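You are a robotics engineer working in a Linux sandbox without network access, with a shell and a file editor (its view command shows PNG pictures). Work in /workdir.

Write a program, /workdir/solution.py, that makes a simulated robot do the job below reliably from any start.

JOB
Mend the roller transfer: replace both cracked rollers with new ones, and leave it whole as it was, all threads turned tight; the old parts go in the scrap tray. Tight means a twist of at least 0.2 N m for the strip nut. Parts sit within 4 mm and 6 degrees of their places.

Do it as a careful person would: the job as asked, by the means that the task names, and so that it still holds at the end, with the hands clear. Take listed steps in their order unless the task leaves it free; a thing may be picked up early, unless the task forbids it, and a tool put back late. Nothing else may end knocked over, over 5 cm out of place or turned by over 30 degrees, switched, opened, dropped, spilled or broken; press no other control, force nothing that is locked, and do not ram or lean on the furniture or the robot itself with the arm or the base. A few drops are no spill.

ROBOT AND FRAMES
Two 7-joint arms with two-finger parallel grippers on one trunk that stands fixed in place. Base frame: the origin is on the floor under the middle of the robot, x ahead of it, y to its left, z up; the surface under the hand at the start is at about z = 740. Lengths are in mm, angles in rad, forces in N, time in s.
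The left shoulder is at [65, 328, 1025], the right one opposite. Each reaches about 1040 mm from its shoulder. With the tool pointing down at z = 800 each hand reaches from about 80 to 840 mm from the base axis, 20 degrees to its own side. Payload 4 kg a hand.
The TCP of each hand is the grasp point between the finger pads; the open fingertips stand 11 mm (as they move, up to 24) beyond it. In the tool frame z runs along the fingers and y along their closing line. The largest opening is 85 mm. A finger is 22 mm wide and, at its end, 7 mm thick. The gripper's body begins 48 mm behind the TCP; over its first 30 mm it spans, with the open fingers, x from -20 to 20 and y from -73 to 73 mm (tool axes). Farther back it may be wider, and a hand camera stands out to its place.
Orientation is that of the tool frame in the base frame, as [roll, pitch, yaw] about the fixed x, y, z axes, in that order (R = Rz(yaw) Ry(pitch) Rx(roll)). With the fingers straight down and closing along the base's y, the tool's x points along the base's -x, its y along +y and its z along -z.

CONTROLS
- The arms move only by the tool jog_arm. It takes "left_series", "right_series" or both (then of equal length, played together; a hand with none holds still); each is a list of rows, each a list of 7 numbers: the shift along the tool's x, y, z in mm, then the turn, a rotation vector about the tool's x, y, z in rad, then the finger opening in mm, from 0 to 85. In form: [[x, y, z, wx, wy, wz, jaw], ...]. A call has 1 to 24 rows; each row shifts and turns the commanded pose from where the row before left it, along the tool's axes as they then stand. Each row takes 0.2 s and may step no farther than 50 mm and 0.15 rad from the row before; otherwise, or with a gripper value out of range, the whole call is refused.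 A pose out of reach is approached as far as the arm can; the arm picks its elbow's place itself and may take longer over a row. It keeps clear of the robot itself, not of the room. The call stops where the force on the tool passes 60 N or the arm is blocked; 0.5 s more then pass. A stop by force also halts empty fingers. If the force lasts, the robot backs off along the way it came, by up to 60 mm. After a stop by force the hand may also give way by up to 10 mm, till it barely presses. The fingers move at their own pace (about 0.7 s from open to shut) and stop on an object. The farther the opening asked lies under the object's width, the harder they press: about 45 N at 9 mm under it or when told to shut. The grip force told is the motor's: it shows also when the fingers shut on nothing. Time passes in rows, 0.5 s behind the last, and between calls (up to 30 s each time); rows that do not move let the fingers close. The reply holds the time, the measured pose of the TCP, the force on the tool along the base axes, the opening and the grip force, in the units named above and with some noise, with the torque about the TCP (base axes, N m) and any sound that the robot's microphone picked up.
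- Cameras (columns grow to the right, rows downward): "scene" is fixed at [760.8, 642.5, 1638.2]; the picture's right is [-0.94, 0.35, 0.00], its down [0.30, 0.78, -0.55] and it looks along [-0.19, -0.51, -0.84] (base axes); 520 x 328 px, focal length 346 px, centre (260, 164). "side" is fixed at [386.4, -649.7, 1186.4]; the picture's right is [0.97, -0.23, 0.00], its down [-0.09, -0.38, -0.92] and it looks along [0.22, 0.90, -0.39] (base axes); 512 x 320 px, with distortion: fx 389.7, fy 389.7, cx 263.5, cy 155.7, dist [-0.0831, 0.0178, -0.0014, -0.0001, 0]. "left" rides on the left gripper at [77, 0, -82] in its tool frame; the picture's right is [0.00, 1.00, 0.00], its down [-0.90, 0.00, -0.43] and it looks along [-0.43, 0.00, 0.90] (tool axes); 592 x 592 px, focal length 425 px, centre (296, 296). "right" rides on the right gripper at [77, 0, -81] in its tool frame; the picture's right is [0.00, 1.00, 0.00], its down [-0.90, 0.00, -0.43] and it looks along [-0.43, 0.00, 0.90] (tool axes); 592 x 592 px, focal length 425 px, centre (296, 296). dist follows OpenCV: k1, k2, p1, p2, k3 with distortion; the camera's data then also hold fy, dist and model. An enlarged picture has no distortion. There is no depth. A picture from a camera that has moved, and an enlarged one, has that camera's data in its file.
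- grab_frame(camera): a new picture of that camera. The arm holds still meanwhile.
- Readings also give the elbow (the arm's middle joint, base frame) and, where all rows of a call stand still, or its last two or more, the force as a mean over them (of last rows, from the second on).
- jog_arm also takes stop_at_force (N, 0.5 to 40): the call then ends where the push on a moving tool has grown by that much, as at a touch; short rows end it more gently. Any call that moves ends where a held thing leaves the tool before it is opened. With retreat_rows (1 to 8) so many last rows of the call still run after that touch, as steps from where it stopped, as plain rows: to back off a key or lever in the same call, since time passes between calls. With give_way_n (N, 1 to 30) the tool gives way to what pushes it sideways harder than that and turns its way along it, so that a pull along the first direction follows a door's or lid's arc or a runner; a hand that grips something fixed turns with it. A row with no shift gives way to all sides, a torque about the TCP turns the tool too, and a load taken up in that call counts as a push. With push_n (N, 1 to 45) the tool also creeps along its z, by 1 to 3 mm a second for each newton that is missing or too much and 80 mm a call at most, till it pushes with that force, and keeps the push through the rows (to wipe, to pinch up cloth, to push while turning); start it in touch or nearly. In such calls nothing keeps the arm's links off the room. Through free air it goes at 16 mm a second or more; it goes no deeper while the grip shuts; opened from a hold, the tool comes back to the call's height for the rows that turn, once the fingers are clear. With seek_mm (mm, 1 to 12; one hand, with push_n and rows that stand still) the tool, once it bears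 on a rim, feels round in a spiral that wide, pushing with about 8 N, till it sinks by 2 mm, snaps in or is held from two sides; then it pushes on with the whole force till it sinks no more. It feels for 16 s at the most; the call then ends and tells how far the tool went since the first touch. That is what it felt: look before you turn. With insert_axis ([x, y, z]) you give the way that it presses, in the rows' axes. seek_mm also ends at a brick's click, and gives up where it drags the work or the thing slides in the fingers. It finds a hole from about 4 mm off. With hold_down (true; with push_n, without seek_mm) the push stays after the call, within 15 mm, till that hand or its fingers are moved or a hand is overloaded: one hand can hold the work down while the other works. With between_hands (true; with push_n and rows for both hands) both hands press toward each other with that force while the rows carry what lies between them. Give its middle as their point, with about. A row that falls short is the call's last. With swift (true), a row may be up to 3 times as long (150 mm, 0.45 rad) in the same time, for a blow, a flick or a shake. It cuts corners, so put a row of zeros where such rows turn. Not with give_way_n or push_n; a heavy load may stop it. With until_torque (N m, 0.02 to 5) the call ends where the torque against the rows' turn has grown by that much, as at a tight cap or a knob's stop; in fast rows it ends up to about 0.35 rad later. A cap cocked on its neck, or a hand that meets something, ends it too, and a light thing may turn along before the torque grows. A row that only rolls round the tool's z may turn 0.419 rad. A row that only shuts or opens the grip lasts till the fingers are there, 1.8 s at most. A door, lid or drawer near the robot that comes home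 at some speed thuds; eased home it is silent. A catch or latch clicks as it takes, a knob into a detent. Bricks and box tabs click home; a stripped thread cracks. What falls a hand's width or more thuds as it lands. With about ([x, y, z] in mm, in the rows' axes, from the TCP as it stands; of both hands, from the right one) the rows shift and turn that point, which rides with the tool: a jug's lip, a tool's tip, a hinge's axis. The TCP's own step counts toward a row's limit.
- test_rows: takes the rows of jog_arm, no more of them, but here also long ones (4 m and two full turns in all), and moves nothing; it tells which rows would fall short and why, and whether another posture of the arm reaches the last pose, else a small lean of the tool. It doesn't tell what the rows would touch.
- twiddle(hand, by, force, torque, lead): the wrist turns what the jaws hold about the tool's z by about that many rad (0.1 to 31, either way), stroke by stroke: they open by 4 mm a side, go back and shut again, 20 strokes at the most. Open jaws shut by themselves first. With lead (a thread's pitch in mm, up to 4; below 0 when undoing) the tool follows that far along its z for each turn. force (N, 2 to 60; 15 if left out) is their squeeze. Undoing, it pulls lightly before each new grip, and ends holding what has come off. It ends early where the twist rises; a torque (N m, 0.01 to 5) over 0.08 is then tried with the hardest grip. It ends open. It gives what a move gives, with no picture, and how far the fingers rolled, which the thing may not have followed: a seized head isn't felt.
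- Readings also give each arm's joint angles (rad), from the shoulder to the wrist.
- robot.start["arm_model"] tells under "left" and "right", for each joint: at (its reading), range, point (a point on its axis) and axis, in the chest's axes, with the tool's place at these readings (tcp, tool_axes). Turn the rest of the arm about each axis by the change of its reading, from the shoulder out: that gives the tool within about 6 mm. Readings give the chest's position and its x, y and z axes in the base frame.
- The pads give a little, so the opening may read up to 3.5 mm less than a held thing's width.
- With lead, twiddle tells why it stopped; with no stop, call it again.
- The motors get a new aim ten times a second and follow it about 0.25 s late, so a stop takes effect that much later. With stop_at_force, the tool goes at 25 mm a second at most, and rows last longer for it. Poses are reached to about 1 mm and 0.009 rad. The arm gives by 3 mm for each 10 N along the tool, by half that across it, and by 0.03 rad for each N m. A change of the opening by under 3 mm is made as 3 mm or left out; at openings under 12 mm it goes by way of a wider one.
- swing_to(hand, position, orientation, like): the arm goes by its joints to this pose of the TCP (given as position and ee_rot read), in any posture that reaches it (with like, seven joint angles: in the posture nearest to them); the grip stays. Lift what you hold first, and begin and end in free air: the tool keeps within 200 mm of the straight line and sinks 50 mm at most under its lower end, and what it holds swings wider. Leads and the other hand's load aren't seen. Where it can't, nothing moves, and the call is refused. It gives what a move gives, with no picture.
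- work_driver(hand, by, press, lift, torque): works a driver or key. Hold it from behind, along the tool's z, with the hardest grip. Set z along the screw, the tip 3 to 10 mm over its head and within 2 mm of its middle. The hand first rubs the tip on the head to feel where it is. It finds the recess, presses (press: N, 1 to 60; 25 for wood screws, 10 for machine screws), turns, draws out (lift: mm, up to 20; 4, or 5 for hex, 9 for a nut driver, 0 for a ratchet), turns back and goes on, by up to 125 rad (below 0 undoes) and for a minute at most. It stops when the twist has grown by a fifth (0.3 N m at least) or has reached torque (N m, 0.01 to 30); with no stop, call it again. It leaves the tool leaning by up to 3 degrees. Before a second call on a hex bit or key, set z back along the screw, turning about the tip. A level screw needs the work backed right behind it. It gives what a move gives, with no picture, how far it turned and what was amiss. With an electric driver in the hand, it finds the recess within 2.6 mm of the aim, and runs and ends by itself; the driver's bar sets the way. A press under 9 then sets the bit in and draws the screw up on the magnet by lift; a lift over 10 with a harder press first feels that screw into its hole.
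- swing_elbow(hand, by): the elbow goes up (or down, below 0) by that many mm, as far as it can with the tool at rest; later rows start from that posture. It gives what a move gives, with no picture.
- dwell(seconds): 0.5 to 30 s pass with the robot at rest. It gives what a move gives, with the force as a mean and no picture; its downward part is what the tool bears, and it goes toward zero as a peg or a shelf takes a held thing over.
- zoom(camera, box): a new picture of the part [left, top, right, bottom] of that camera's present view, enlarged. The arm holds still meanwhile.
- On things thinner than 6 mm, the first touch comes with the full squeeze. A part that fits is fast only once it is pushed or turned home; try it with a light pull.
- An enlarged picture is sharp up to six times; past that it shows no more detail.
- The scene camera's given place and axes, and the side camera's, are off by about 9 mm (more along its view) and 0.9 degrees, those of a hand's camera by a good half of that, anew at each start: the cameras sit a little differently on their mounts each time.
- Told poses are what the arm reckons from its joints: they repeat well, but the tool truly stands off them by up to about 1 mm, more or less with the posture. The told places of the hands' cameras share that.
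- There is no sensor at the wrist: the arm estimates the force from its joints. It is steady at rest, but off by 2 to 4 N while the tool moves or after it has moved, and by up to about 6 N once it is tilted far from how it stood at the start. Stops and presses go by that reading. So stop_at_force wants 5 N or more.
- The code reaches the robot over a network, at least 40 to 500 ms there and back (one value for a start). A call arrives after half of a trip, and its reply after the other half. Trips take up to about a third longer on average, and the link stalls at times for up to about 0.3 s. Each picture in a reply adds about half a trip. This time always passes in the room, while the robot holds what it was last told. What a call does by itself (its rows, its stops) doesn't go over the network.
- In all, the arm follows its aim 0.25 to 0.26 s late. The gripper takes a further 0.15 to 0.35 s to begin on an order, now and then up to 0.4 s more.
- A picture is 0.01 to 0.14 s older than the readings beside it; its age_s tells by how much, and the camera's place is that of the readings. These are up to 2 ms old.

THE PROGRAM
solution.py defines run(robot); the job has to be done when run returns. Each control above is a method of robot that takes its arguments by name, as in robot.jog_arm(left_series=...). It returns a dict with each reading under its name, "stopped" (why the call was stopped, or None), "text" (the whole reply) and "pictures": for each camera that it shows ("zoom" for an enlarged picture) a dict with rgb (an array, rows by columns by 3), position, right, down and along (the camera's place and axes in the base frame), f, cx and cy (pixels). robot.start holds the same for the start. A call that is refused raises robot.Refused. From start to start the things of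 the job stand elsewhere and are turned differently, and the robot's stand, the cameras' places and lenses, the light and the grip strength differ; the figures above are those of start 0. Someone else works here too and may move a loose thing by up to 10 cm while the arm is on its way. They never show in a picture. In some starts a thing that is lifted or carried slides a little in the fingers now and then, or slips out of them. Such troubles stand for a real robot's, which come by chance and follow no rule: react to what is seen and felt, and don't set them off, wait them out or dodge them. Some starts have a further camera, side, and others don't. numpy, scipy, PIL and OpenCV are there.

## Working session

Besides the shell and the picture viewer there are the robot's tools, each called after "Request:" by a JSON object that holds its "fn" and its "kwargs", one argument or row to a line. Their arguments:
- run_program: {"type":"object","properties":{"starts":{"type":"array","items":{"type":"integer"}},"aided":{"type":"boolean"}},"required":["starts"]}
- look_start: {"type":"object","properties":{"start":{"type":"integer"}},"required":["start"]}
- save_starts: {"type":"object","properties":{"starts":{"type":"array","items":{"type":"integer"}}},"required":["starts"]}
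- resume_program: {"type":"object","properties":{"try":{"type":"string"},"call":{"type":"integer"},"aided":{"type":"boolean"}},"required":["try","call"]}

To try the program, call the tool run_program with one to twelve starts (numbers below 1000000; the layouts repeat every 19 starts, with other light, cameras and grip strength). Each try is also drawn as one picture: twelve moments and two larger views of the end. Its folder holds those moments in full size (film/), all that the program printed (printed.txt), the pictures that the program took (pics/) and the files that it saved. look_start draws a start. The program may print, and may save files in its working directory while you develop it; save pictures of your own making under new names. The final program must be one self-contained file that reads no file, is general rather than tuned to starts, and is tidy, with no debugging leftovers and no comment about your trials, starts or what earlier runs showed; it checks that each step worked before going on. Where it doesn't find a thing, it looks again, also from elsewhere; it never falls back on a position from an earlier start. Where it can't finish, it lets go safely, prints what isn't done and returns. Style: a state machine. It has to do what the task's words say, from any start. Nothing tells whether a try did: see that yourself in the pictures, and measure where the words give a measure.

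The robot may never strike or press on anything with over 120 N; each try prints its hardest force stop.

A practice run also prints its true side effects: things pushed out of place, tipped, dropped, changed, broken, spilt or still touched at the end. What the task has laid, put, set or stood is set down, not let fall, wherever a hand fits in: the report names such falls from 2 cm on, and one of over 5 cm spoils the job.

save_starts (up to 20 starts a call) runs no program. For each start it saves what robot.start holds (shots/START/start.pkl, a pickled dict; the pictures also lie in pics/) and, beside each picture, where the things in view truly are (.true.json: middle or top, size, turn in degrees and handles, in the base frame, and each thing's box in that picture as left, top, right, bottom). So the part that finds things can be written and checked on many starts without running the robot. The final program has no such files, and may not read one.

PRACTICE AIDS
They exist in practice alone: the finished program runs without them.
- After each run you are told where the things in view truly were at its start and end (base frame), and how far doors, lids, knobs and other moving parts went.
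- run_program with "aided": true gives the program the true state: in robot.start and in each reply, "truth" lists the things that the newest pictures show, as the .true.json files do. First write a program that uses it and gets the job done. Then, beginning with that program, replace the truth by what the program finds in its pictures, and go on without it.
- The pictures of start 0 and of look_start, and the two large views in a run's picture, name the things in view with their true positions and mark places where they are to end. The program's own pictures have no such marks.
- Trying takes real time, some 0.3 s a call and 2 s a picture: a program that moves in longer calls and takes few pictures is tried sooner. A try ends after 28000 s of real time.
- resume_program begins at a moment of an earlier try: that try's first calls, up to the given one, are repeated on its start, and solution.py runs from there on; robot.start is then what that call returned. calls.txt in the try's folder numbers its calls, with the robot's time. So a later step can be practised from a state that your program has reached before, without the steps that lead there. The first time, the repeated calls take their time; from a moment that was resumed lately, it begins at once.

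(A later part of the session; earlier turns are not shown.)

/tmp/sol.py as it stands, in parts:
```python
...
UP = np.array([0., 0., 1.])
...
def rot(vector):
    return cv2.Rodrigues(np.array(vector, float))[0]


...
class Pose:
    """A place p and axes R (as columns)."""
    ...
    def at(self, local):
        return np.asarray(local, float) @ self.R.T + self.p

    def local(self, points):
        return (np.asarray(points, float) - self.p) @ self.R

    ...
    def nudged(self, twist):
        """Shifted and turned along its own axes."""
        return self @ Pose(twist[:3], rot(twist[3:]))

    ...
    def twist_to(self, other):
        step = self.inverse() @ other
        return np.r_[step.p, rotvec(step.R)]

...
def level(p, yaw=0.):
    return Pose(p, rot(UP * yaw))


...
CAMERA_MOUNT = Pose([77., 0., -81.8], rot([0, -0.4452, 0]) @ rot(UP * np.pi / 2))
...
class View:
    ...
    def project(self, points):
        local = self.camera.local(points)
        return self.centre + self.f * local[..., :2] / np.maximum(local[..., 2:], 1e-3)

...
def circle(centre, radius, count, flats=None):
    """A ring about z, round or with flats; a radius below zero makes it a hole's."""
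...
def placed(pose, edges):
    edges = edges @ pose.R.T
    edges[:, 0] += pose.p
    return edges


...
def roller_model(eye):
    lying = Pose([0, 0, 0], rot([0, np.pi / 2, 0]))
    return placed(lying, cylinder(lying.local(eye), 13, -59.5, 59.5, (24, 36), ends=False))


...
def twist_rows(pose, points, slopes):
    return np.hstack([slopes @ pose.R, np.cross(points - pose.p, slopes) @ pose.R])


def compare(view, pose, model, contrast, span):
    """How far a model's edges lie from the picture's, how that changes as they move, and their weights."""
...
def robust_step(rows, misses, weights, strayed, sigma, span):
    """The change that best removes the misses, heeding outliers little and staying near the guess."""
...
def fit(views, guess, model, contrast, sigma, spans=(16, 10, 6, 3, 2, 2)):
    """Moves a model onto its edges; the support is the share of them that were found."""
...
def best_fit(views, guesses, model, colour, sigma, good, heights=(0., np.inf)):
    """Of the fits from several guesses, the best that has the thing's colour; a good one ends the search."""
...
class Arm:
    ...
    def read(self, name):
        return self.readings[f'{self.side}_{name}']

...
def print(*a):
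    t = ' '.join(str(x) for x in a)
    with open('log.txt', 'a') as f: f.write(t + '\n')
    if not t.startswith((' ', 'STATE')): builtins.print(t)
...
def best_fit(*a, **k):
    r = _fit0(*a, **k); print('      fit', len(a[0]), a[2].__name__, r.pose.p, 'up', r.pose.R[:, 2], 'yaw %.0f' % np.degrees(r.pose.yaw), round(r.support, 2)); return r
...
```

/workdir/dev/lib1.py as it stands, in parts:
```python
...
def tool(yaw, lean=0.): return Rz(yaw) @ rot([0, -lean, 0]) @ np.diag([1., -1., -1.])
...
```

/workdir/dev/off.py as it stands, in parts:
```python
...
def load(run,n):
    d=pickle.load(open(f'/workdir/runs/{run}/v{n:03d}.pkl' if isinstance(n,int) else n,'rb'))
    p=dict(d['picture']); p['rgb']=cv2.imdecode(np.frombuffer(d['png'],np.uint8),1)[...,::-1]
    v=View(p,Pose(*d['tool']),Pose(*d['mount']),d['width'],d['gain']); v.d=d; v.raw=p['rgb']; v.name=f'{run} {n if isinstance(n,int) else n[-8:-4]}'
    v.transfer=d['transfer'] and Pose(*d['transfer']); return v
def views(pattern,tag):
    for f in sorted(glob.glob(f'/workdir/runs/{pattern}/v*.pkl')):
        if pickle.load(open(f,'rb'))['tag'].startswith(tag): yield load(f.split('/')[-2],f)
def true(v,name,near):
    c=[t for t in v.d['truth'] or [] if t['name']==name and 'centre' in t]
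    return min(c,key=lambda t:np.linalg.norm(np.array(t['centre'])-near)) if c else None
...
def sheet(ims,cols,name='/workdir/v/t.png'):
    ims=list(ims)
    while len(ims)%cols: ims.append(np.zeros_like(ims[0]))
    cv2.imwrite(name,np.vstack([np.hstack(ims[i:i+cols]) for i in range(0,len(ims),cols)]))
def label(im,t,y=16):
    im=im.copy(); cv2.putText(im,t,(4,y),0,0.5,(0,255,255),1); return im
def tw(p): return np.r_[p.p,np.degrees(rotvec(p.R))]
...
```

```bash
cd /workdir && awk '/STATE fetch strip.*#215/,/#286 /' runs/016_start26/log.txt | cut -c1-210 | grep -v "fit " | head -70
```

```text
STATE fetch strip (x +69, y +0) #215 t546 wall 769
      #216 t548 r jog_a n2  p[602.1, -42.8, 939.4] F[2.3, 0.8, -1.2] M[0.07, 0.25, 0.12] w85.3/0.1 q -0.1 0.7 -0.7 1.7 -0.0 0.5 -0.4 
      #217 t552 r swing n0  p[354.9, -454.3, 1044.4] F[1.2, -0.3, -0.9] M[0.1, 0.09, 0.03] w85.3/0.1 q -0.4 0.0 -0.0 1.8 0.0 1.3 0.0 
      #218 t556 l jog_a n15  p[505.6, 107.9, 893.0] F[2.3, -1.1, 2.7] M[0.32, 0.33, -0.3] w85.3/0.0 q -0.1 0.6 -0.5 1.7 0.0 0.8 1.2 
    v053 #219 l close strip f425 at [505.88 107.62 893.12]
      #220 t558 l jog_a n4  p[583.4, 107.6, 871.7] F[3.9, -2.2, 2.2] M[0.23, 0.16, -0.43] w85.3/0.1 q 0.1 1.2 -0.5 0.6 -0.0 1.8 1.1 
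    v054 #221 l close strip f425 at [583.09 106.89 871.73]
    SEEN strip (x +69, y +0) [506.15  99.82 746.18] tilt 0 
STATE lay_right strip (x +69, y +0) #221 t558 wall 781
      #222 t563 l jog_a n12  p[407.4, 98.3, 1024.1] F[1.3, -2.1, 1.6] M[0.33, 0.25, 0.0] w85.3/0.0 q 0.9 0.1 0.2 1.8 0.2 1.0 -0.8 
    v055 #223 l overview f425 at [ 407.65   97.96 1024.13]
    GRIP left at [-43.5  -0.   20. ] yaw -90 z [-0. -0. -1.] 28.0 short 0.0
      #224 t567 l jog_a n15  p[505.5, 56.3, 794.7] F[1.9, -0.5, 2.8] M[0.02, 0.26, -0.05] w28.3/0.1 q 0.4 0.8 -0.2 1.6 0.2 0.8 0.9 
      #225 t570 l jog_a n10 {'stop_at_force': 7.0} p[505.0, 56.3, 766.9] F[1.8, -1.3, 2.8] M[0.09, 0.19, -0.1] w28.3/0.5 q 0.4 0.8 -0.2 1.6 0.2 0.7 0.9 
      #226 t571 l jog_a n1  p[504.6, 56.9, 765.8] F[2.1, 0.7, 0.7] M[-0.18, 0.36, -0.06] w14.1/52.2 q 0.4 0.8 -0.2 1.6 0.2 0.7 0.9 
      #227 t574 l jog_a n10 {'stop_at_force': 25} p[504.7, 56.8, 795.8] F[1.5, -0.1, -1.7] M[0.01, 0.17, -0.15] w14.1/51.6 q 0.4 0.8 -0.2 1.6 0.2 0.8 0.9 
      #228 t575 l jog_a n3  p[504.4, 57.0, 853.7] F[0.7, 0.1, 0.6] M[-0.06, 0.04, -0.04] w14.1/52.3 q 0.4 0.7 -0.2 1.5 0.2 0.9 0.9 
STATE park strip (x +69, y +0) #228 t575 wall 800
    PLACE [-118.   -6.    6.] yaw -90 tool z [-0. -0. -1.]
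      #229 t577 l jog_a n4  p[500.0, 52.0, 788.4] F[2.7, -1.9, 0.8] M[0.19, 0.36, -0.08] w14.1/51.6 q 0.4 0.8 -0.2 1.6 0.2 0.8 0.8 
      #230 t580 l jog_a n9 {'stop_at_force': 7.0} p[500.8, 50.7, 764.8] F[1.4, -0.7, 5.5] M[-0.23, 0.34, -0.19] w14.1/51.8 q 0.4 0.8 -0.2 1.6 0.2 0.7 0.8 
    LOWERED strip (x +69, y +0) -1.0
      #231 t581 l jog_a n1  p[500.6, 50.5, 764.7] F[1.2, 0.0, 0.0] M[0.0, 0.14, -0.15] w23.5/0.0 q 0.4 0.8 -0.2 1.6 0.2 0.7 0.8 
      #232 t583 l jog_a n6  p[500.6, 51.8, 796.8] F[1.8, -0.7, 0.8] M[0.06, 0.26, -0.18] w23.5/0.0 q 0.4 0.8 -0.2 1.6 0.2 0.8 0.8 
STATE fetch strip (x +69, y +0) #232 t583 wall 810
      #233 t585 l jog_a n6  p[500.4, 101.3, 892.5] F[1.2, -3.2, 1.6] M[0.55, 0.04, -0.19] w84.8/0.1 q -0.0 0.6 -0.5 1.7 -0.0 0.8 1.2 
    v056 #234 l close strip f425 at [500.62 101.37 891.99]
      #235 t587 l jog_a n4  p[577.1, 99.7, 871.7] F[2.8, -0.8, 2.5] M[0.14, -0.04, -0.31] w84.8/0.1 q 0.1 1.2 -0.4 0.7 -0.1 1.8 1.2 
    v057 #236 l close strip f425 at [577.62  99.92 870.35]
    SEEN strip (x +69, y +0) [501.33  93.51 745.87] tilt 0 
    GRIP left at [ 0.   -0.   23.22] yaw -90 z [-0.   -0.3  -0.96] 28.0 short 0.0
      #237 t590 l jog_a n7  p[500.1, 100.7, 796.3] F[2.8, -1.0, 2.6] M[0.27, 0.42, -0.31] w27.9/0.0 q 0.0 0.8 -0.4 1.8 0.0 0.6 1.2 
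      #238 t592 l jog_a n10 {'stop_at_force': 7.0} p[499.8, 101.2, 778.4] F[1.2, -1.8, 2.6] M[0.42, 0.24, -0.17] w27.9/0.1 q 0.0 0.8 -0.4 1.8 0.0 0.5 1.2 ["stopped in row 9 (left hand): the force on the tool ch
      #239 t594 l jog_a n4 {'stop_at_force': 7.0} p[499.7, 101.1, 778.9] F[0.2, 0.2, 4.9] M[0.05, 0.1, -0.17] w27.9/0.1 q 0.0 0.8 -0.4 1.8 0.0 0.5 1.2 ["stopped in row 3 (left hand): the force on the tool chang
fetch: the fingers met something on their way to the strip
STATE back_off strip (x +69, y +0) #239 t594 wall 821
      #240 t599 l jog_a n24 {'stop_at_force': 15} p[500.9, 100.7, 850.1] F[2.9, -0.5, 2.6] M[0.16, 0.45, -0.27] w27.9/0.1 q 0.0 0.7 -0.5 1.7 0.0 0.7 1.2 
      #241 t601 l jog_a n5 {'stop_at_force': 15} p[501.1, 101.3, 865.7] F[2.8, -0.7, 2.3] M[0.27, 0.32, -0.3] w27.9/0.2 q -0.0 0.6 -0.5 1.7 -0.0 0.7 1.2 
STATE look_for_part strip (x +69, y +0) #241 t601 wall 827
      #242 t602 l jog_a n1  p[502.0, 100.4, 893.2] F[0.9, -2.2, 2.3] M[0.45, 0.12, -0.24] w85.3/0.1 q -0.0 0.6 -0.5 1.7 -0.0 0.8 1.2 
    v058 #243 l close strip f425 at [502.36 100.03 893.13]
      #244 t604 l jog_a n4  p[579.0, 99.5, 871.5] F[3.6, 0.2, 1.5] M[-0.07, 0.17, -0.32] w85.3/0.2 q 0.1 1.2 -0.4 0.6 -0.1 1.8 1.1 
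    v059 #245 l close strip f425 at [578.91  99.33 871.46]
    SEEN strip (x +69, y +0) [501.44  93.46 746.5 ] tilt 0 
STATE fetch strip (x +69, y +0) #245 t604 wall 833
      #246 t606 l jog_a n4  p[502.5, 101.2, 893.0] F[0.9, -0.9, 2.6] M[0.22, 0.11, -0.26] w85.3/0.2 q -0.0 0.6 -0.5 1.7 -0.0 0.8 1.2 
    v060 #247 l close strip f425 at [502.89 100.36 893.44]
      #248 t608 l jog_a n4  p[579.3, 99.9, 870.9] F[2.1, -0.2, 1.7] M[0.03, 0.05, -0.23] w85.3/0.0 q 0.1 1.2 -0.4 0.7 -0.1 1.8 1.2 
    v061 #249 l close strip f425 at [579.18  99.26 870.7 ]
    SEEN strip (x +69, y +0) [501.3   93.51 746.1 ] tilt 0 
    GRIP left at [ 0.   -0.   23.22] yaw -90 z [-0.   -0.3  -0.96] 28.0 short 0.0
      #250 t611 l jog_a n7  p[502.2, 99.7, 796.3] F[1.5, -1.0, 3.4] M[0.27, 0.24, -0.3] w28.3/0.1 q 0.0 0.8 -0.4 1.8 0.0 0.6 1.2 
      #251 t614 l jog_a n10 {'stop_at_force': 7.0} p[500.9, 100.4, 781.7] F[1.8, -1.3, 4.0] M[0.28, 0.31, -0.32] w28.3/0.2 q 0.0 0.8 -0.4 1.8 0.0 0.5 1.2 ["stopped in row 8 (left hand): the force on the tool ch
      #252 t615 l jog_a n5 {'stop_at_force': 7.0} p[501.0, 100.8, 782.5] F[-0.9, -1.3, 5.3] M[0.46, 0.08, -0.26] w28.3/0.1 q 0.0 0.8 -0.4 1.8 0.0 0.5 1.2 ["stopped in row 3 (left hand): the force on the tool ch
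fetch: the fingers met something on their way to the strip
STATE back_off strip (x +69, y +0) #252 t615 wall 845
      #253 t620 l jog_a n24 {'stop_at_force': 15} p[502.3, 101.0, 853.2] F[2.6, -0.6, 1.7] M[0.12, 0.29, -0.34] w28.3/0.0 q -0.0 0.7 -0.5 1.7 0.0 0.7 1.2 
      #254 t622 l jog_a n4 {'stop_at_force': 15} p[503.0, 100.8, 865.4] F[2.1, -1.3, 1.7] M[0.21, 0.27, -0.28] w28.3/0.1 q -0.0 0.7 -0.5 1.7 0.0 0.7 1.2 
STATE look_for_part strip (x +69, y +0) #254 t622 wall 851
      #255 t623 l jog_a n1  p[503.5, 100.1, 893.8] F[1.2, -0.9, 2.0] M[0.26, 0.15, -0.13] w84.8/0.0 q -0.0 0.6 -0.5 1.7 -0.0 0.8 1.2 
    v062 #256 l close strip f425 at [503.61  99.9  893.85]
      #257 t625 l jog_a n4  p[580.3, 100.4, 871.1] F[2.1, -1.9, 2.5] M[0.21, -0.12, -0.4] w84.8/0.0 q 0.1 1.2 -0.4 0.6 -0.1 1.8 1.1 
    v063 #258 l close strip f425 at [580.3   99.7  870.79]
    SEEN strip (x +69, y +0) [501.32  93.46 745.87] tilt 0 
STATE fetch strip (x +69, y +0) #258 t625 wall 857
      #259 t627 l jog_a n4  p[503.5, 100.8, 893.1] F[0.4, -1.1, 1.4] M[0.17, 0.02, -0.12] w84.8/0.1 q -0.0 0.6 -0.5 1.7 -0.0 0.8 1.2 
    v064 #260 l close strip f425 at [503.69 100.28 893.15]
      #261 t630 l jog_a n4  p[580.0, 100.4, 870.8] F[2.5, -1.2, 4.1] M[0.22, -0.11, -0.27] w84.8/0.1 q 0.1 1.2 -0.4 0.6 -0.1 1.8 1.1 
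    v065 #262 l close strip f425 at [579.71 100.35 869.9 ]
    SEEN strip (x +69, y +0) [501.27  93.48 746.14] tilt 0 
```

```bash
cd /workdir && grep -v '^      ' runs/016_start26/log.txt | grep -v '^    v' | cut -c1-200 | awk '/STATE take_off_nut/,/STATE fetch white/' | head -50; python3 dev/off.py 3 520 016_start26:55,56 016_start21:44,51,56 016_start22:124
```

```text
STATE take_off_nut nut (x -69, y +0) #57 t118 wall 182
    HOLD nut (x -69, y +0) True [-1.11 -0.29 19.28] pitch 0.20 yaw 0.02 
    SEAT nut (x -69, y +0) [-0.58 -0.86  7.29]
STATE park nut (x -69, y +0) #85 t235 wall 358
    PLACE [-238.    46.     7.5] yaw -0 tool z [ 0.  0. -1.]
    LOWERED nut (x -69, y +0) -0.6
STATE take_off_nut nut (x +69, y +0) #89 t246 wall 374
    HOLD nut (x +69, y +0) True [-0.52 -0.27 20.74] pitch 0.15 yaw -0.00 
    SEAT nut (x +69, y +0) [0.12 0.7  6.13]
STATE park nut (x +69, y +0) #113 t353 wall 535
    PLACE [-238.   -44.     7.5] yaw -0 tool z [-0.01  0.   -1.  ]
    LOWERED nut (x +69, y +0) -0.4
STATE take_out strip (x -69, y +0) #117 t364 wall 550
    GRIP left at [ 0.01  0.03 22.74] yaw -90 z [-0.   -0.3  -0.96] 28.0 short 0.0
    HOLD strip (x -69, y +0) True [ 0.21 -0.18 22.82] pitch 0.40 yaw 0.07 
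    SEAT strip (x -69, y +0) [ 0.46 -0.29 -0.17]
STATE park strip (x -69, y +0) #125 t377 wall 569
    PLACE [-184.    0.    6.] yaw -90 tool z [-0.   -0.29 -0.96]
    LOWERED strip (x -69, y +0) -0.5
STATE take_out strip (x +69, y +0) #129 t387 wall 577
    GRIP left at [-0.94  0.04 22.45] yaw -90 z [-0.   -0.3  -0.96] 28.0 short 0.0
    HOLD strip (x +69, y +0) True [-1.13 -0.24 22.99] pitch 0.26 yaw 0.24 
    SEAT strip (x +69, y +0) [-0.07  0.77  0.06]
STATE park strip (x +69, y +0) #137 t401 wall 594
    PLACE [-114.    0.    6.] yaw -90 tool z [ 0.   -0.29 -0.96]
    LOWERED strip (x +69, y +0) -0.4
STATE take_out cracked roller (x +0, y +66) #141 t412 wall 604
    TRAY 0 [688.18 401.71 740.09   0.     0.     4.31] 
    GRIP left at [-0.51 -0.62 17.54] yaw -0 z [ 0.  0. -1.] 37.0 short 0.0
STATE scrap cracked roller (x +0, y +66) #148 t427 wall 622
    LOWERED cracked roller (x +0, y +66) 0.2
STATE look_for_part cracked roller (x +0, y +66) #154 t439 wall 637
    TRAY 1 [688.1  401.65 739.93   0.     0.     4.31] 
STATE take_out cracked roller (x +0, y -66) #156 t441 wall 641
    TRAY 1 [688.16 401.6  740.11   0.     0.     4.29] 
    GRIP left at [ 0.44 -0.63 17.54] yaw -0 z [ 0.  0. -1.] 37.0 short 0.0
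STATE scrap cracked roller (x +0, y -66) #162 t456 wall 658
    LOWERED cracked roller (x +0, y -66) -0.2
STATE look_for_part cracked roller (x +0, y -66) #168 t469 wall 675
    TRAY 2 [688.24 401.97 740.22   0.     0.     4.29] 
STATE fetch white roller (x +0, y +66) #170 t472 wall 680
```

View /workdir/v/t.png

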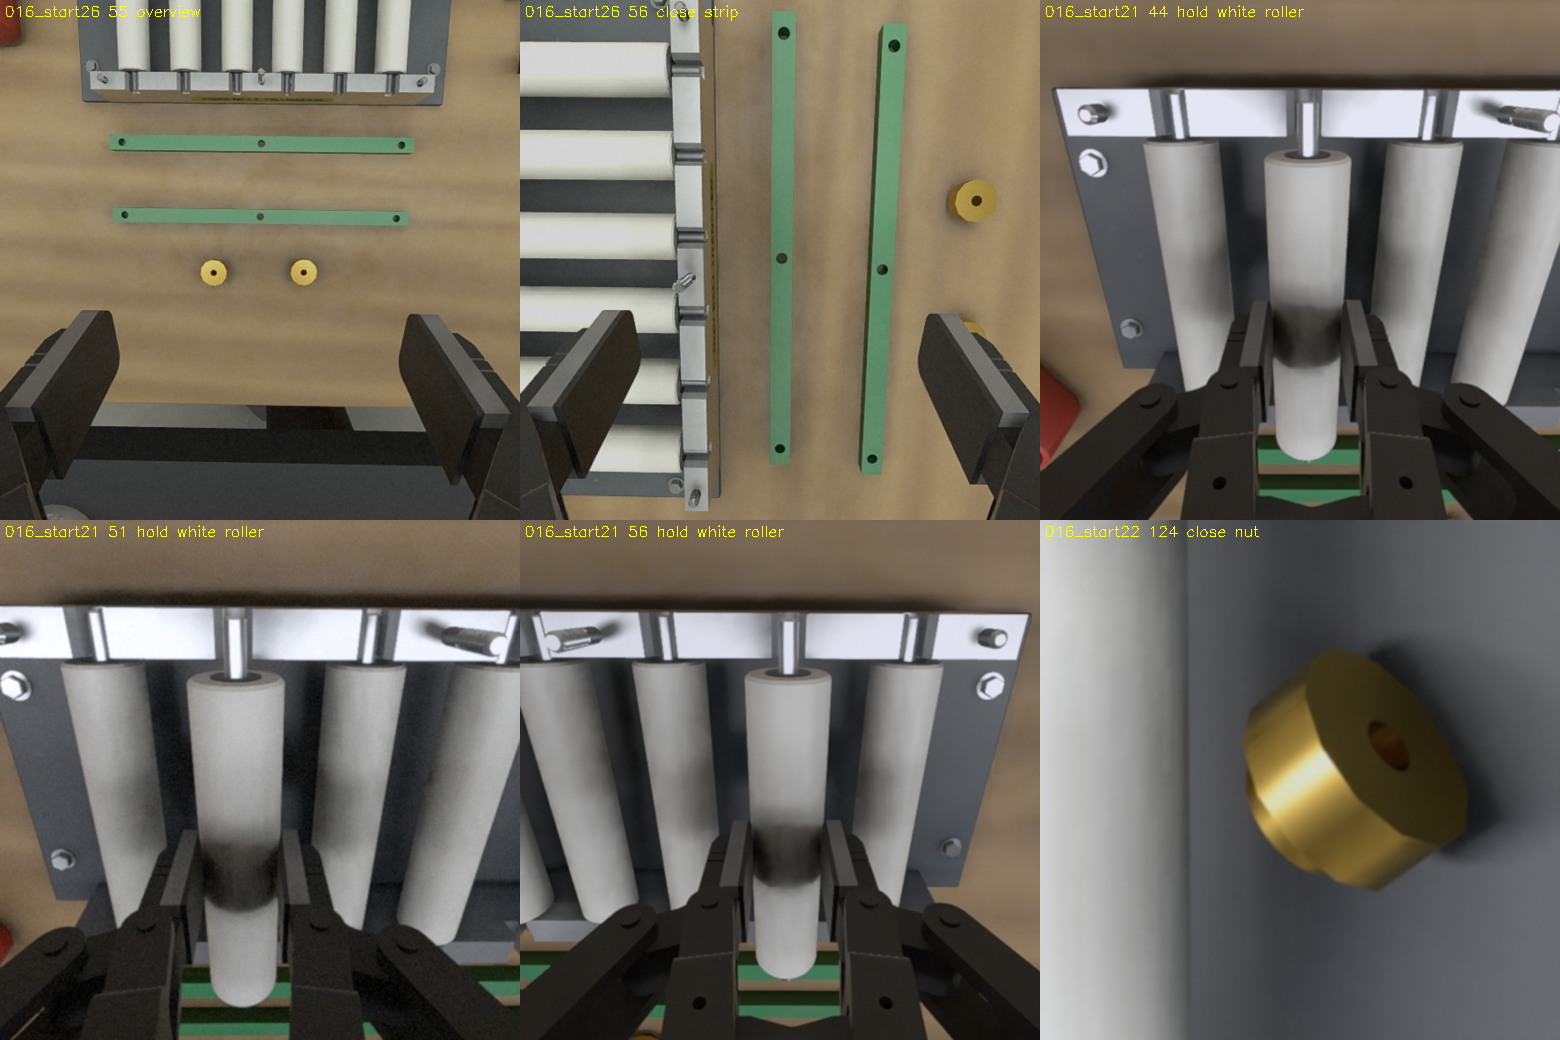

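```bash
cd /workdir && cat > /tmp/a.py <<'EOF'
exec(open('/workdir/dev/off.py').read())
ims=[]
for run,n in (('016_start21',44),('016_start21',51),('016_start21',56)):
    v=load(run,n); hold=Pose(*v.d['hold']); pose=v.tool@hold
    f=best_fit([v],[pose],roller_model,'white',[5,0.7,3,1e-4,0.1,0.01],0.85)
    print(v.tool.local(f.pose.p),f.support)
    c=v.project(f.pose.at([60,0,0])).astype(int)
    im=v.raw[c[1]-60:c[1]+60,c[0]-60:c[0]+60][...,::-1]; s=4
    im=cv2.resize(im,None,fx=s,fy=s,interpolation=cv2.INTER_CUBIC)
    e=placed(f.pose,roller_model(f.pose.local(v.camera.p)))[:,0]
    for u in v.project(e): cv2.circle(im,tuple(((u-c+60)*s).astype(int).tolist()),2,(0,0,255),-1)
    ims.append(im)
k=0
for v in views('014_start*','hold white'):
    k+=1
    if k%4 or len(ims)>=9: continue
    t=true(v,'white roller',v.tool.p); hold=Pose(*v.d['hold']); pose=v.tool@hold
    pose=Pose(t['centre'],pose.R)
    c=v.project(pose.at([60,0,0])).astype(int)
    im=v.raw[c[1]-60:c[1]+60,c[0]-60:c[0]+60][...,::-1]; s=4
    im=cv2.resize(im,None,fx=s,fy=s,interpolation=cv2.INTER_CUBIC)
    lying=pose@Pose([0,0,0],rot([0,np.pi/2,0]))
    for r,col in ((13,(0,0,255)),(9.5,(0,255,0))):
        for u in v.project(lying.at(circle(UP*60,r,40)[:,0])): cv2.circle(im,tuple(((u-c+60)*s).astype(int).tolist()),2,col,-1)
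    ims.append(label(im,v.name))
sheet(ims,3)
EOF
python3 /tmp/a.py; grep -n "overview" runs/016_start26/log.txt | sed -n 1,20p
```

```text
[ 4.25  0.78 17.34] 0.875
[ 2.26  1.08 16.66] 0.8840579710144928
[ 4.72  0.81 17.79] 0.8832528517796443
6:    v001 #4 r overview f425 at [ 549.3    -0.57 1018.87]
9:    v002 #7 l overview f425 at [ 569.12   79.87 1018.39]
49:    v017 #42 l overview f425 at [ 576.66  397.29 1024.72]
51:    v018 #44 l overview f425 at [ 642.98  397.44 1024.36]
56:    v019 #47 r overview f425 at [ 565.72 -204.14 1011.45]
75:    v022 #53 r overview f425 at [ 566.34 -202.8  1012.35]
96:    v025 #61 l overview f425 at [ 408.07   98.92 1025.57]
133:    v028 #91 l overview f425 at [ 408.18   96.92 1025.47]
168:    v031 #119 l overview f425 at [ 409.42   97.69 1024.84]
188:    v034 #131 l overview f425 at [ 407.8    98.08 1025.15]
209:    v037 #144 l overview f425 at [ 638.87  399.26 1025.07]
218:    v038 #150 l overview f425 at [690.79 378.65 844.61]
226:    v039 #156 l overview f425 at [ 638.14  399.48 1025.44]
230:    v040 #158 l overview f425 at [ 638.42  399.23 1024.74]
239:    v041 #164 l overview f425 at [687.53 426.23 845.79]
247:    v042 #170 l overview f425 at [ 638.18  399.2  1024.06]
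339:    v055 #223 l overview f425 at [ 407.65   97.96 1024.13]
417:    v066 #265 l overview f425 at [ 407.98   97.36 1025.17]
679:    v095 #450 l overview f425 at [ 578.46   96.97 1023.07]
```

View /workdir/v/t.png

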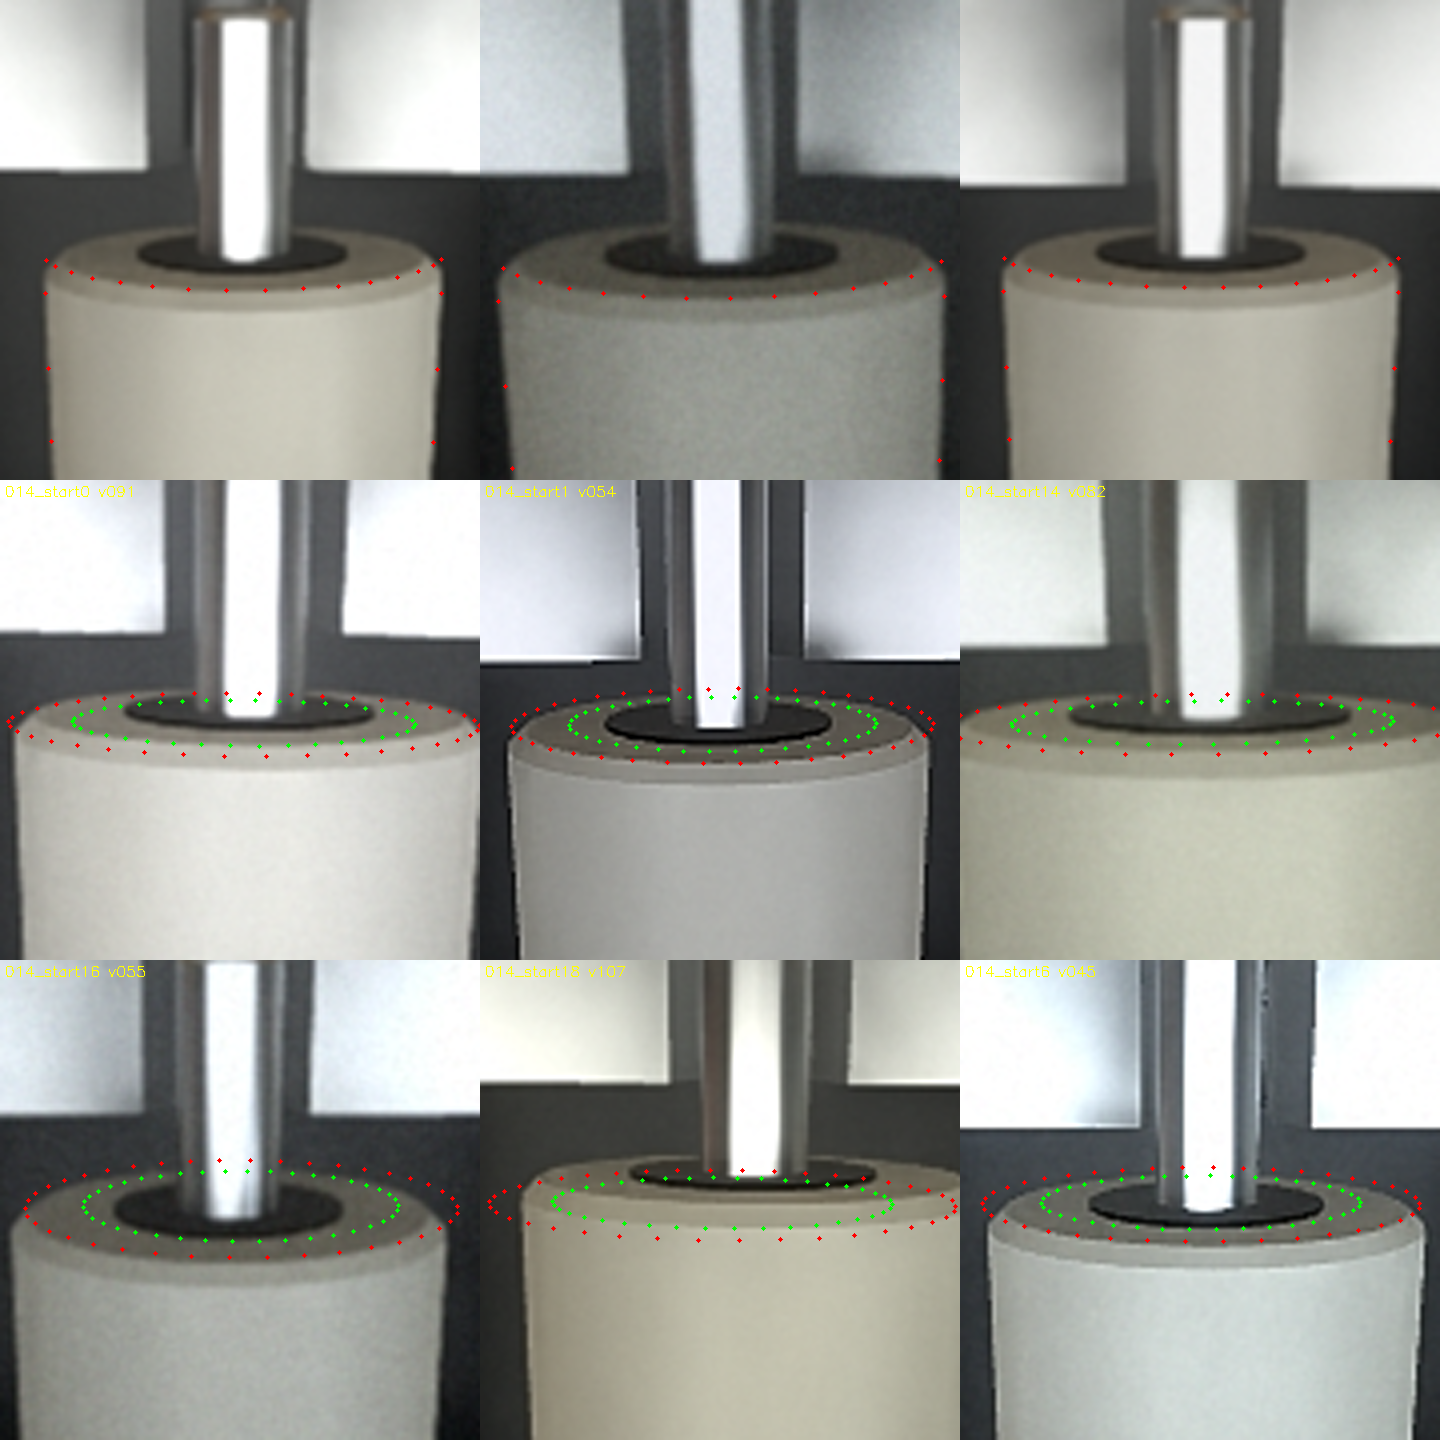

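```bash
cd /workdir && grep -H "CAL " runs/016_start*/log.txt | sed 's/runs.016_start//; s/log.txt//' | cut -c1-150; awk '/STATE insert white.*#177/,/#197 /' runs/016_start21/log.txt | cut -c1-200 | grep -v "fit " | head -30; grep -n "SEEN white" runs/016_start21/log.txt | head
```

```text
19/:    CAL left [619.67 151.41 740.4    0.     0.     0.19] [-2.31  1.53 14.3   0.09 -0.37  0.03] [0.79 0.79 0.79]
19/:    CAL right [619.12 151.36 740.05   0.     0.     0.09] [-3.5   1.01 13.46  0.12 -0.2   0.04] [0.81 0.83 0.88]
20/:    CAL right [619.91 -50.04 740.36   0.     0.     1.1 ] [ 7.22 -0.5  -4.28  0.28  0.65 -1.2 ] [0.94 0.95 1.02]
20/:    CAL left [619.4  -48.41 739.8    0.     0.     0.27] [-2.95  2.4  -4.79  0.22  0.23 -0.18] [1.   0.98 1.04]
21/:    CAL right [568.94  49.52 742.82   0.     0.     0.4 ] [ -0.93   0.79 -16.07  -0.04  -0.35  -0.11] [0.87 0.88 0.94]
21/:    CAL left [569.98  48.84 740.25   0.     0.     0.46] [ 6.69 -0.97 -3.93 -0.08  0.39 -0.15] [1.14 1.12 1.18]
22/:    CAL right [669.57   0.08 739.55   0.     0.    -0.09] [ 3.29  3.63 -1.11  0.34  0.35 -0.15] [0.9  0.9  0.95]
22/:    CAL left [670.18   0.01 740.07   0.     0.    -0.02] [-6.81  1.62 -4.54  0.24  0.08 -0.21] [0.79 0.8  0.86]
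23/:    CAL left [569.98  50.05 740.28   0.     0.     0.02] [-5.19  3.73  5.67 -0.42 -0.22 -0.29] [0.91 0.97 1.06]
23/:    CAL right [569.71  49.81 740.01   0.     0.    -0.05] [-4.42  1.81 -5.43 -0.07  0.17 -0.05] [0.94 0.96 1.04]
24/:    CAL left [620.06  -0.29 740.79   0.     0.     0.41] [-2.4   2.45 -8.9   0.26  0.16 -0.62] [1.   1.04 1.13]
24/:    CAL right [619.72  -0.23 739.94   0.     0.    -0.18] [-1.11  0.66  1.86 -0.41 -0.05 -0.23] [0.79 0.85 0.97]
25/:    CAL right [569.72 -48.85 739.95   0.     0.    -0.49] [ 2.96  1.35  8.41 -0.24 -0.17  0.72] [0.79 0.79 0.79]
25/:    CAL left [569.76 -49.68 740.     0.     0.    -0.25] [-5.21  2.49 -8.14 -0.41 -0.4   0.46] [0.79 0.79 0.79]
26/:    CAL left [619.7   99.75 740.13   0.     0.    -0.49] [ 0.98  6.42  6.35 -0.28 -0.53 -0.17] [0.79 0.79 0.79]
26/:    CAL right [619.67 100.38 740.59   0.     0.    -0.08] [-0.75 -0.36 -8.03  0.12 -0.59  0.08] [0.82 0.83 0.91]
27/:    CAL left [569.93  51.29 739.94   0.     0.    -0.33] [-1.91 -2.69 -1.05 -0.56 -0.21  0.45] [0.99 1.03 1.09]
27/:    CAL right [570.02  50.13 739.85   0.     0.    -0.5 ] [-3.26  1.   -7.8  -0.33  0.02  0.07] [0.87 0.93 1.04]
28/:    CAL left [570.76 150.48 739.86   0.     0.    -0.33] [-5.56 -3.09 -3.37 -0.51  0.3   0.74] [0.88 0.91 0.99]
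28/:    CAL right [570.57 150.07 740.     0.     0.     0.11] [-0.04 -0.92  6.51  0.05  0.24 -0.3 ] [0.81 0.83 0.9 ]
29/:    CAL left [570.54   0.68 740.26   0.     0.     0.3 ] [-3.14 -0.55  0.99 -0.25 -0.38 -0.23] [0.85 0.81 0.83]
29/:    CAL right [571.11  -0.63 739.99   0.     0.     0.4 ] [ 4.14  0.81 -8.77  0.14  0.   -0.64] [0.82 0.81 0.83]
30/:    CAL left [669.36 100.04 739.75   0.     0.     0.11] [-4.43  1.44 -8.14  0.13 -0.43  0.02] [0.84 0.82 0.85]
30/:    CAL right [669.43 100.07 739.85   0.     0.     0.28] [-2.02 -3.1  -3.76 -0.59  0.57 -0.3 ] [0.89 0.93 1.01]
STATE insert white roller (x +0, y +66) #177 t480 wall 703
      #178 t484 r jog_a n17  p[567.4, 114.7, 824.1] F[1.2, -1.1, 0.4] M[0.09, 0.28, -0.11] w25.6/40.7 q 0.7 1.1 -0.1 0.8 0.1 1.3 -0.8 
    v044 #179 r hold white roller f425 at [564.33 114.38 823.57]
    HOLD white roller (x +0, y +66) True [ 4.25  0.78 17.34] pitch 0.12 yaw -0.13 
      #180 t486 r jog_a n1  p[563.5, 116.0, 820.1] F[1.4, -0.9, 0.3] M[-0.06, 0.25, -0.03] w25.6/39.8 q 0.7 1.1 -0.1 0.8 0.1 1.3 -0.8 
      #181 t486 r jog_a n1  p[564.3, 116.0, 821.2] F[0.9, -1.5, -0.2] M[0.18, 0.32, -0.1] w25.6/39.7 q 0.7 1.1 -0.1 0.8 0.1 1.3 -0.8 
      #182 t487 r jog_a n1  p[564.2, 116.0, 820.8] F[0.8, -1.5, -0.3] M[0.15, 0.31, -0.12] w25.6/40.1 q 0.7 1.1 -0.1 0.8 0.1 1.3 -0.8 
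      #183 t488 r jog_a n1  p[564.1, 116.1, 820.7] F[1.1, -1.3, -0.5] M[0.13, 0.18, -0.11] w25.6/40.0 q 0.7 1.1 -0.1 0.8 0.1 1.3 -0.8 
      #184 t489 r jog_a n1  p[564.4, 116.9, 820.8] F[1.1, -1.2, -1.0] M[0.02, 0.26, 0.14] w25.6/39.5 q 0.7 1.1 -0.1 0.8 0.1 1.3 -0.8 
    SETTLED [-0.07  0.62 -0.39  0.09 -0.18  0.19]
      #185 t491 r jog_a n10 {'stop_at_force': 7.0} p[564.7, 116.3, 818.1] F[0.3, -0.4, 0.3] M[-0.04, 0.15, 0.09] w25.6/39.8 q 0.7 1.1 -0.1 0.8 0.1 1.3 -0.8 ["stopped in row 5 (right hand): the force o
      #186 t492 r jog_a n9 {'stop_at_force': 7.0} p[564.9, 116.4, 818.3] F[0.0, -1.2, 1.0] M[0.07, 0.14, 0.12] w25.6/39.8 q 0.7 1.1 -0.1 0.8 0.1 1.3 -0.8 ["stopped in row 4 (right hand): the force on 
    LOWERED white roller (x +0, y +66) 21.1
      #187 t493 r jog_a n1  p[563.5, 116.6, 824.5] F[0.1, -0.8, -0.3] M[0.04, 0.03, -0.11] w25.6/39.7 q 0.7 1.1 -0.1 0.8 0.1 1.3 -0.8 
    v045 #188 r hold white roller f425 at [560.93 116.29 825.25]
    HOLD white roller (x +0, y +66) True [ 4.24  0.78 17.39] pitch -0.21 yaw -0.21 
      #189 t494 r jog_a n1  p[565.4, 116.5, 821.0] F[0.4, -1.1, 0.4] M[0.13, 0.14, -0.01] w25.6/39.6 q 0.7 1.1 -0.1 0.8 0.1 1.3 -0.8 
      #190 t495 r jog_a n1  p[565.7, 116.8, 821.5] F[0.9, -1.1, -0.3] M[0.05, 0.27, -0.08] w25.6/39.7 q 0.7 1.1 -0.1 0.8 0.1 1.3 -0.8 
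      #191 t496 r jog_a n1  p[565.1, 115.3, 820.8] F[0.9, -0.7, 0.5] M[-0.02, 0.22, 0.07] w25.6/39.4 q 0.7 1.1 -0.1 0.8 0.1 1.3 -0.8 
      #192 t497 r jog_a n1  p[566.3, 116.5, 820.4] F[0.0, -0.6, 0.0] M[-0.02, 0.06, 0.04] w25.6/40.0 q 0.7 1.1 -0.1 0.7 0.1 1.3 -0.8 
      #193 t498 r jog_a n1  p[566.2, 116.6, 822.4] F[0.5, -0.6, 0.2] M[-0.03, 0.18, -0.06] w25.6/39.6 q 0.7 1.1 -0.1 0.8 0.1 1.3 -0.8 
    SETTLED [-0.44  0.31  1.18 -0.21 -0.08 -0.02]
      #194 t499 r jog_a n10 {'stop_at_force': 7.0} p[565.9, 116.7, 818.4] F[0.9, -1.3, 1.3] M[0.03, 0.39, -0.11] w25.6/39.5 q 0.7 1.1 -0.1 0.8 0.1 1.3 -0.8 ["stopped in row 4 (right hand): the force o
      #195 t500 r jog_a n9 {'stop_at_force': 7.0} p[565.8, 116.5, 818.0] F[1.3, -1.3, 0.9] M[0.1, 0.29, 0.05] w25.6/39.9 q 0.7 1.1 -0.1 0.8 0.1 1.3 -0.8 ["stopped in row 4 (right hand): the force on t
    LOWERED white roller (x +0, y +66) 20.8
      #196 t501 r jog_a n1  p[563.7, 115.3, 825.5] F[0.5, -0.5, -0.9] M[0.07, 0.24, -0.06] w25.6/39.9 q 0.7 1.1 -0.1 0.8 0.1 1.3 -0.8 
    v046 #197 r hold white roller f425 at [561.01 115.37 825.23]
67:    SEEN white roller (x +0, y +66) [ 599.1  -267.5   768.83] tilt 0 
87:    SEEN white roller (x +0, y -66) [ 598.83 -214.58  767.9 ] tilt 0 
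256:    SEEN white roller (x +0, y +66) [ 599.33 -267.3   769.09] tilt 0 
350:    SEEN white roller (x +0, y +66) [287.18 137.27 752.87] tilt 0 
379:    SEEN white roller (x +0, y +66) [568.36 114.52 778.35] tilt 0 
390:    SEEN white roller (x +0, y -66) [ 598.84 -214.68  767.89] tilt 0 
486:    SEEN white roller (x +0, y -66) [287.14 138.93 752.76] tilt 0 
515:    SEEN white roller (x +0, y -66) [569.94 -17.92 778.32] tilt 0 
```

```bash
cd /workdir && grep -n " cal " runs/016_start21/log.txt | cut -c1-90; cat > /tmp/a.py <<'EOF'
exec(open('/workdir/dev/off.py').read())
def fm(views, transfer, mount, spans, verbose=True):
    sigma = [10, 10, 10, 1e-4, 1e-4, 0.03, 4, 4, 8, 0.01, 0.01, 0.01]
    guess=transfer
    for span in spans:
        blocks=[]
        for view in views:
            view.camera = view.tool @ mount
            points, slopes, misses, weights = compare(view, transfer, transfer_model, 'green', span)
            rows = np.hstack([twist_rows(transfer, points, slopes), -twist_rows(view.camera, points, slopes)])
            blocks.append((rows, misses, weights))
        rows, misses, weights = map(np.concatenate, zip(*blocks))
        strayed = np.r_[guess.twist_to(transfer), CAMERA_MOUNT.twist_to(mount)]
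        step = robust_step(rows, misses, weights, strayed, sigma, span)
        transfer, mount = transfer.nudged(step[:6]), mount.nudged(step[6:])
        support = float(np.mean(weights * (abs(misses + rows @ step) < 1.2)))
        if verbose: print(span, tw(transfer), CAMERA_MOUNT.twist_to(mount)*[1,1,1,57.3,57.3,57.3], round(support,3), [round(float(np.mean(w*(abs(m+r@step)<1.2))),2) for r,m,w in blocks])
    return transfer,mount
vs=[v for v in views('016_start21','cal') if v.d['side']=='right']
rough=fit(vs[:1], level([570,50,740]), transfer_model,'green',[10, 10, 12, 1e-4, 1e-4, 0.05],(24,16,8,4,2))
print(tw(rough.pose),rough.support)
fm(vs,rough.pose,CAMERA_MOUNT,(16,12,8,4,3,2,2,2,2,2,2))
fm(vs,rough.pose,CAMERA_MOUNT,(24,16,16,12,12,8,8,4,4,3,2,2))
EOF
python3 /tmp/a.py
```

```text
9:    v002 #6 r cal f425 at [502.93  -2.75 975.93]
11:    v003 #8 r cal f425 at [607.53 -58.71 913.38]
14:    v004 #11 r cal f425 at [566.09  43.66 945.1 ]
16:    v005 #13 r cal f425 at [560.63  43.33 935.18]
18:    v006 #15 r cal f425 at [563.5   48.34 944.83]
20:    v007 #17 r cal f425 at [477.55 114.76 914.32]
22:    v008 #19 r cal f425 at [510.51   6.35 889.3 ]
28:    v009 #23 l cal f425 at [497.13  87.09 994.81]
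30:    v010 #25 l cal f425 at [489.34 -31.55 931.87]
32:    v011 #27 l cal f425 at [567.42  48.05 962.6 ]
34:    v012 #29 l cal f425 at [564.53  50.15 952.64]
36:    v013 #31 l cal f425 at [568.48  49.19 962.72]
38:    v014 #33 l cal f425 at [594.68 157.57 931.71]
40:    v015 #35 l cal f425 at [509.06  80.62 906.41]
[571.71  47.48 726.46  -0.    -0.     0.37] 0.9967948717948718
16 [568.97  49.47 742.71  -0.01   0.     0.37] [ -0.86   0.55 -16.    -0.09  -0.36  -0.07] 0.842 [1.0, 0.88, 0.8, 0.85, 0.43, 0.92, 1.0]
12 [568.93  49.51 742.85  -0.02   0.     0.14] [ -1.1    0.61 -16.09  -0.09  -0.36   0.15] 0.999 [1.0, 1.0, 1.0, 1.0, 1.0, 1.0, 1.0]
8 [568.93  49.5  742.85  -0.02   0.     0.18] [ -1.07   0.62 -16.09  -0.08  -0.36   0.12] 1.0 [1.0, 1.0, 1.0, 1.0, 1.0, 1.0, 1.0]
4 [568.93  49.5  742.84  -0.01  -0.     0.27] [ -0.98   0.67 -16.09  -0.07  -0.36   0.02] 0.998 [1.0, 1.0, 1.0, 1.0, 1.0, 1.0, 1.0]
3 [568.94  49.51 742.84  -0.01  -0.     0.33] [ -0.95   0.71 -16.08  -0.06  -0.36  -0.04] 0.996 [1.0, 0.99, 1.0, 1.0, 0.99, 1.0, 1.0]
2 [568.94  49.52 742.82  -0.01  -0.     0.39] [ -0.93   0.79 -16.06  -0.04  -0.35  -0.1 ] 0.994 [1.0, 0.99, 0.99, 0.99, 0.99, 1.0, 1.0]
2 [568.94  49.52 742.82  -0.01  -0.     0.39] [ -0.93   0.8  -16.07  -0.04  -0.35  -0.1 ] 0.994 [1.0, 0.99, 0.99, 1.0, 0.99, 1.0, 1.0]
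2 [568.94  49.52 742.82  -0.01  -0.     0.4 ] [ -0.93   0.8  -16.07  -0.04  -0.35  -0.11] 0.994 [1.0, 0.99, 0.99, 1.0, 0.99, 1.0, 1.0]
2 [568.94  49.52 742.82  -0.01  -0.     0.4 ] [ -0.93   0.79 -16.07  -0.04  -0.35  -0.11] 0.995 [1.0, 1.0, 0.99, 0.99, 0.99, 1.0, 1.0]
2 [568.94  49.52 742.82  -0.01  -0.     0.4 ] [ -0.93   0.8  -16.07  -0.04  -0.35  -0.11] 0.994 [1.0, 0.99, 1.0, 0.99, 0.99, 1.0, 1.0]
2 [568.94  49.52 742.82  -0.01  -0.     0.4 ] [ -0.93   0.79 -16.07  -0.04  -0.35  -0.11] 0.995 [1.0, 0.99, 0.99, 1.0, 0.99, 1.0, 1.0]
24 [568.93  49.53 742.77  -0.01  -0.     0.32] [ -0.98   0.59 -16.11  -0.09  -0.35  -0.03] 0.892 [0.99, 0.88, 0.8, 0.86, 0.81, 0.9, 1.0]
16 [568.93  49.5  742.84  -0.02   0.     0.13] [ -1.11   0.6  -16.08  -0.09  -0.36   0.16] 0.995 [1.0, 0.99, 0.97, 1.0, 1.0, 1.0, 1.0]
16 [568.93  49.5  742.84  -0.02   0.     0.14] [ -1.11   0.61 -16.09  -0.09  -0.36   0.15] 0.996 [1.0, 1.0, 0.97, 1.0, 1.0, 1.0, 1.0]
12 [568.93  49.51 742.85  -0.02   0.     0.15] [ -1.09   0.61 -16.09  -0.08  -0.36   0.14] 1.0 [1.0, 1.0, 1.0, 1.0, 1.0, 1.0, 1.0]
12 [568.93  49.5  742.85  -0.02   0.     0.15] [ -1.1    0.61 -16.09  -0.08  -0.36   0.14] 1.0 [1.0, 1.0, 1.0, 1.0, 1.0, 1.0, 1.0]
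8 [568.93  49.51 742.85  -0.02   0.     0.18] [ -1.06   0.63 -16.09  -0.08  -0.36   0.12] 0.999 [1.0, 1.0, 1.0, 1.0, 1.0, 1.0, 1.0]
8 [568.93  49.5  742.85  -0.02   0.     0.17] [ -1.07   0.62 -16.09  -0.08  -0.36   0.12] 0.999 [1.0, 1.0, 1.0, 1.0, 1.0, 1.0, 1.0]
4 [568.93  49.51 742.85  -0.01  -0.     0.27] [ -0.97   0.68 -16.09  -0.07  -0.36   0.02] 0.997 [1.0, 1.0, 0.99, 1.0, 1.0, 1.0, 1.0]
4 [568.93  49.51 742.84  -0.01   0.     0.27] [ -0.98   0.66 -16.08  -0.07  -0.36   0.02] 0.998 [1.0, 1.0, 1.0, 1.0, 1.0, 1.0, 1.0]
3 [568.94  49.51 742.84  -0.01  -0.     0.33] [ -0.95   0.71 -16.08  -0.06  -0.36  -0.04] 0.996 [1.0, 1.0, 0.99, 1.0, 0.99, 1.0, 1.0]
2 [568.94  49.52 742.82  -0.01  -0.     0.39] [ -0.93   0.79 -16.06  -0.04  -0.35  -0.1 ] 0.995 [1.0, 0.99, 0.99, 1.0, 0.99, 1.0, 1.0]
2 [568.94  49.52 742.82  -0.01  -0.     0.39] [ -0.93   0.8  -16.07  -0.04  -0.35  -0.1 ] 0.994 [1.0, 0.99, 0.99, 0.99, 0.99, 1.0, 1.0]
```

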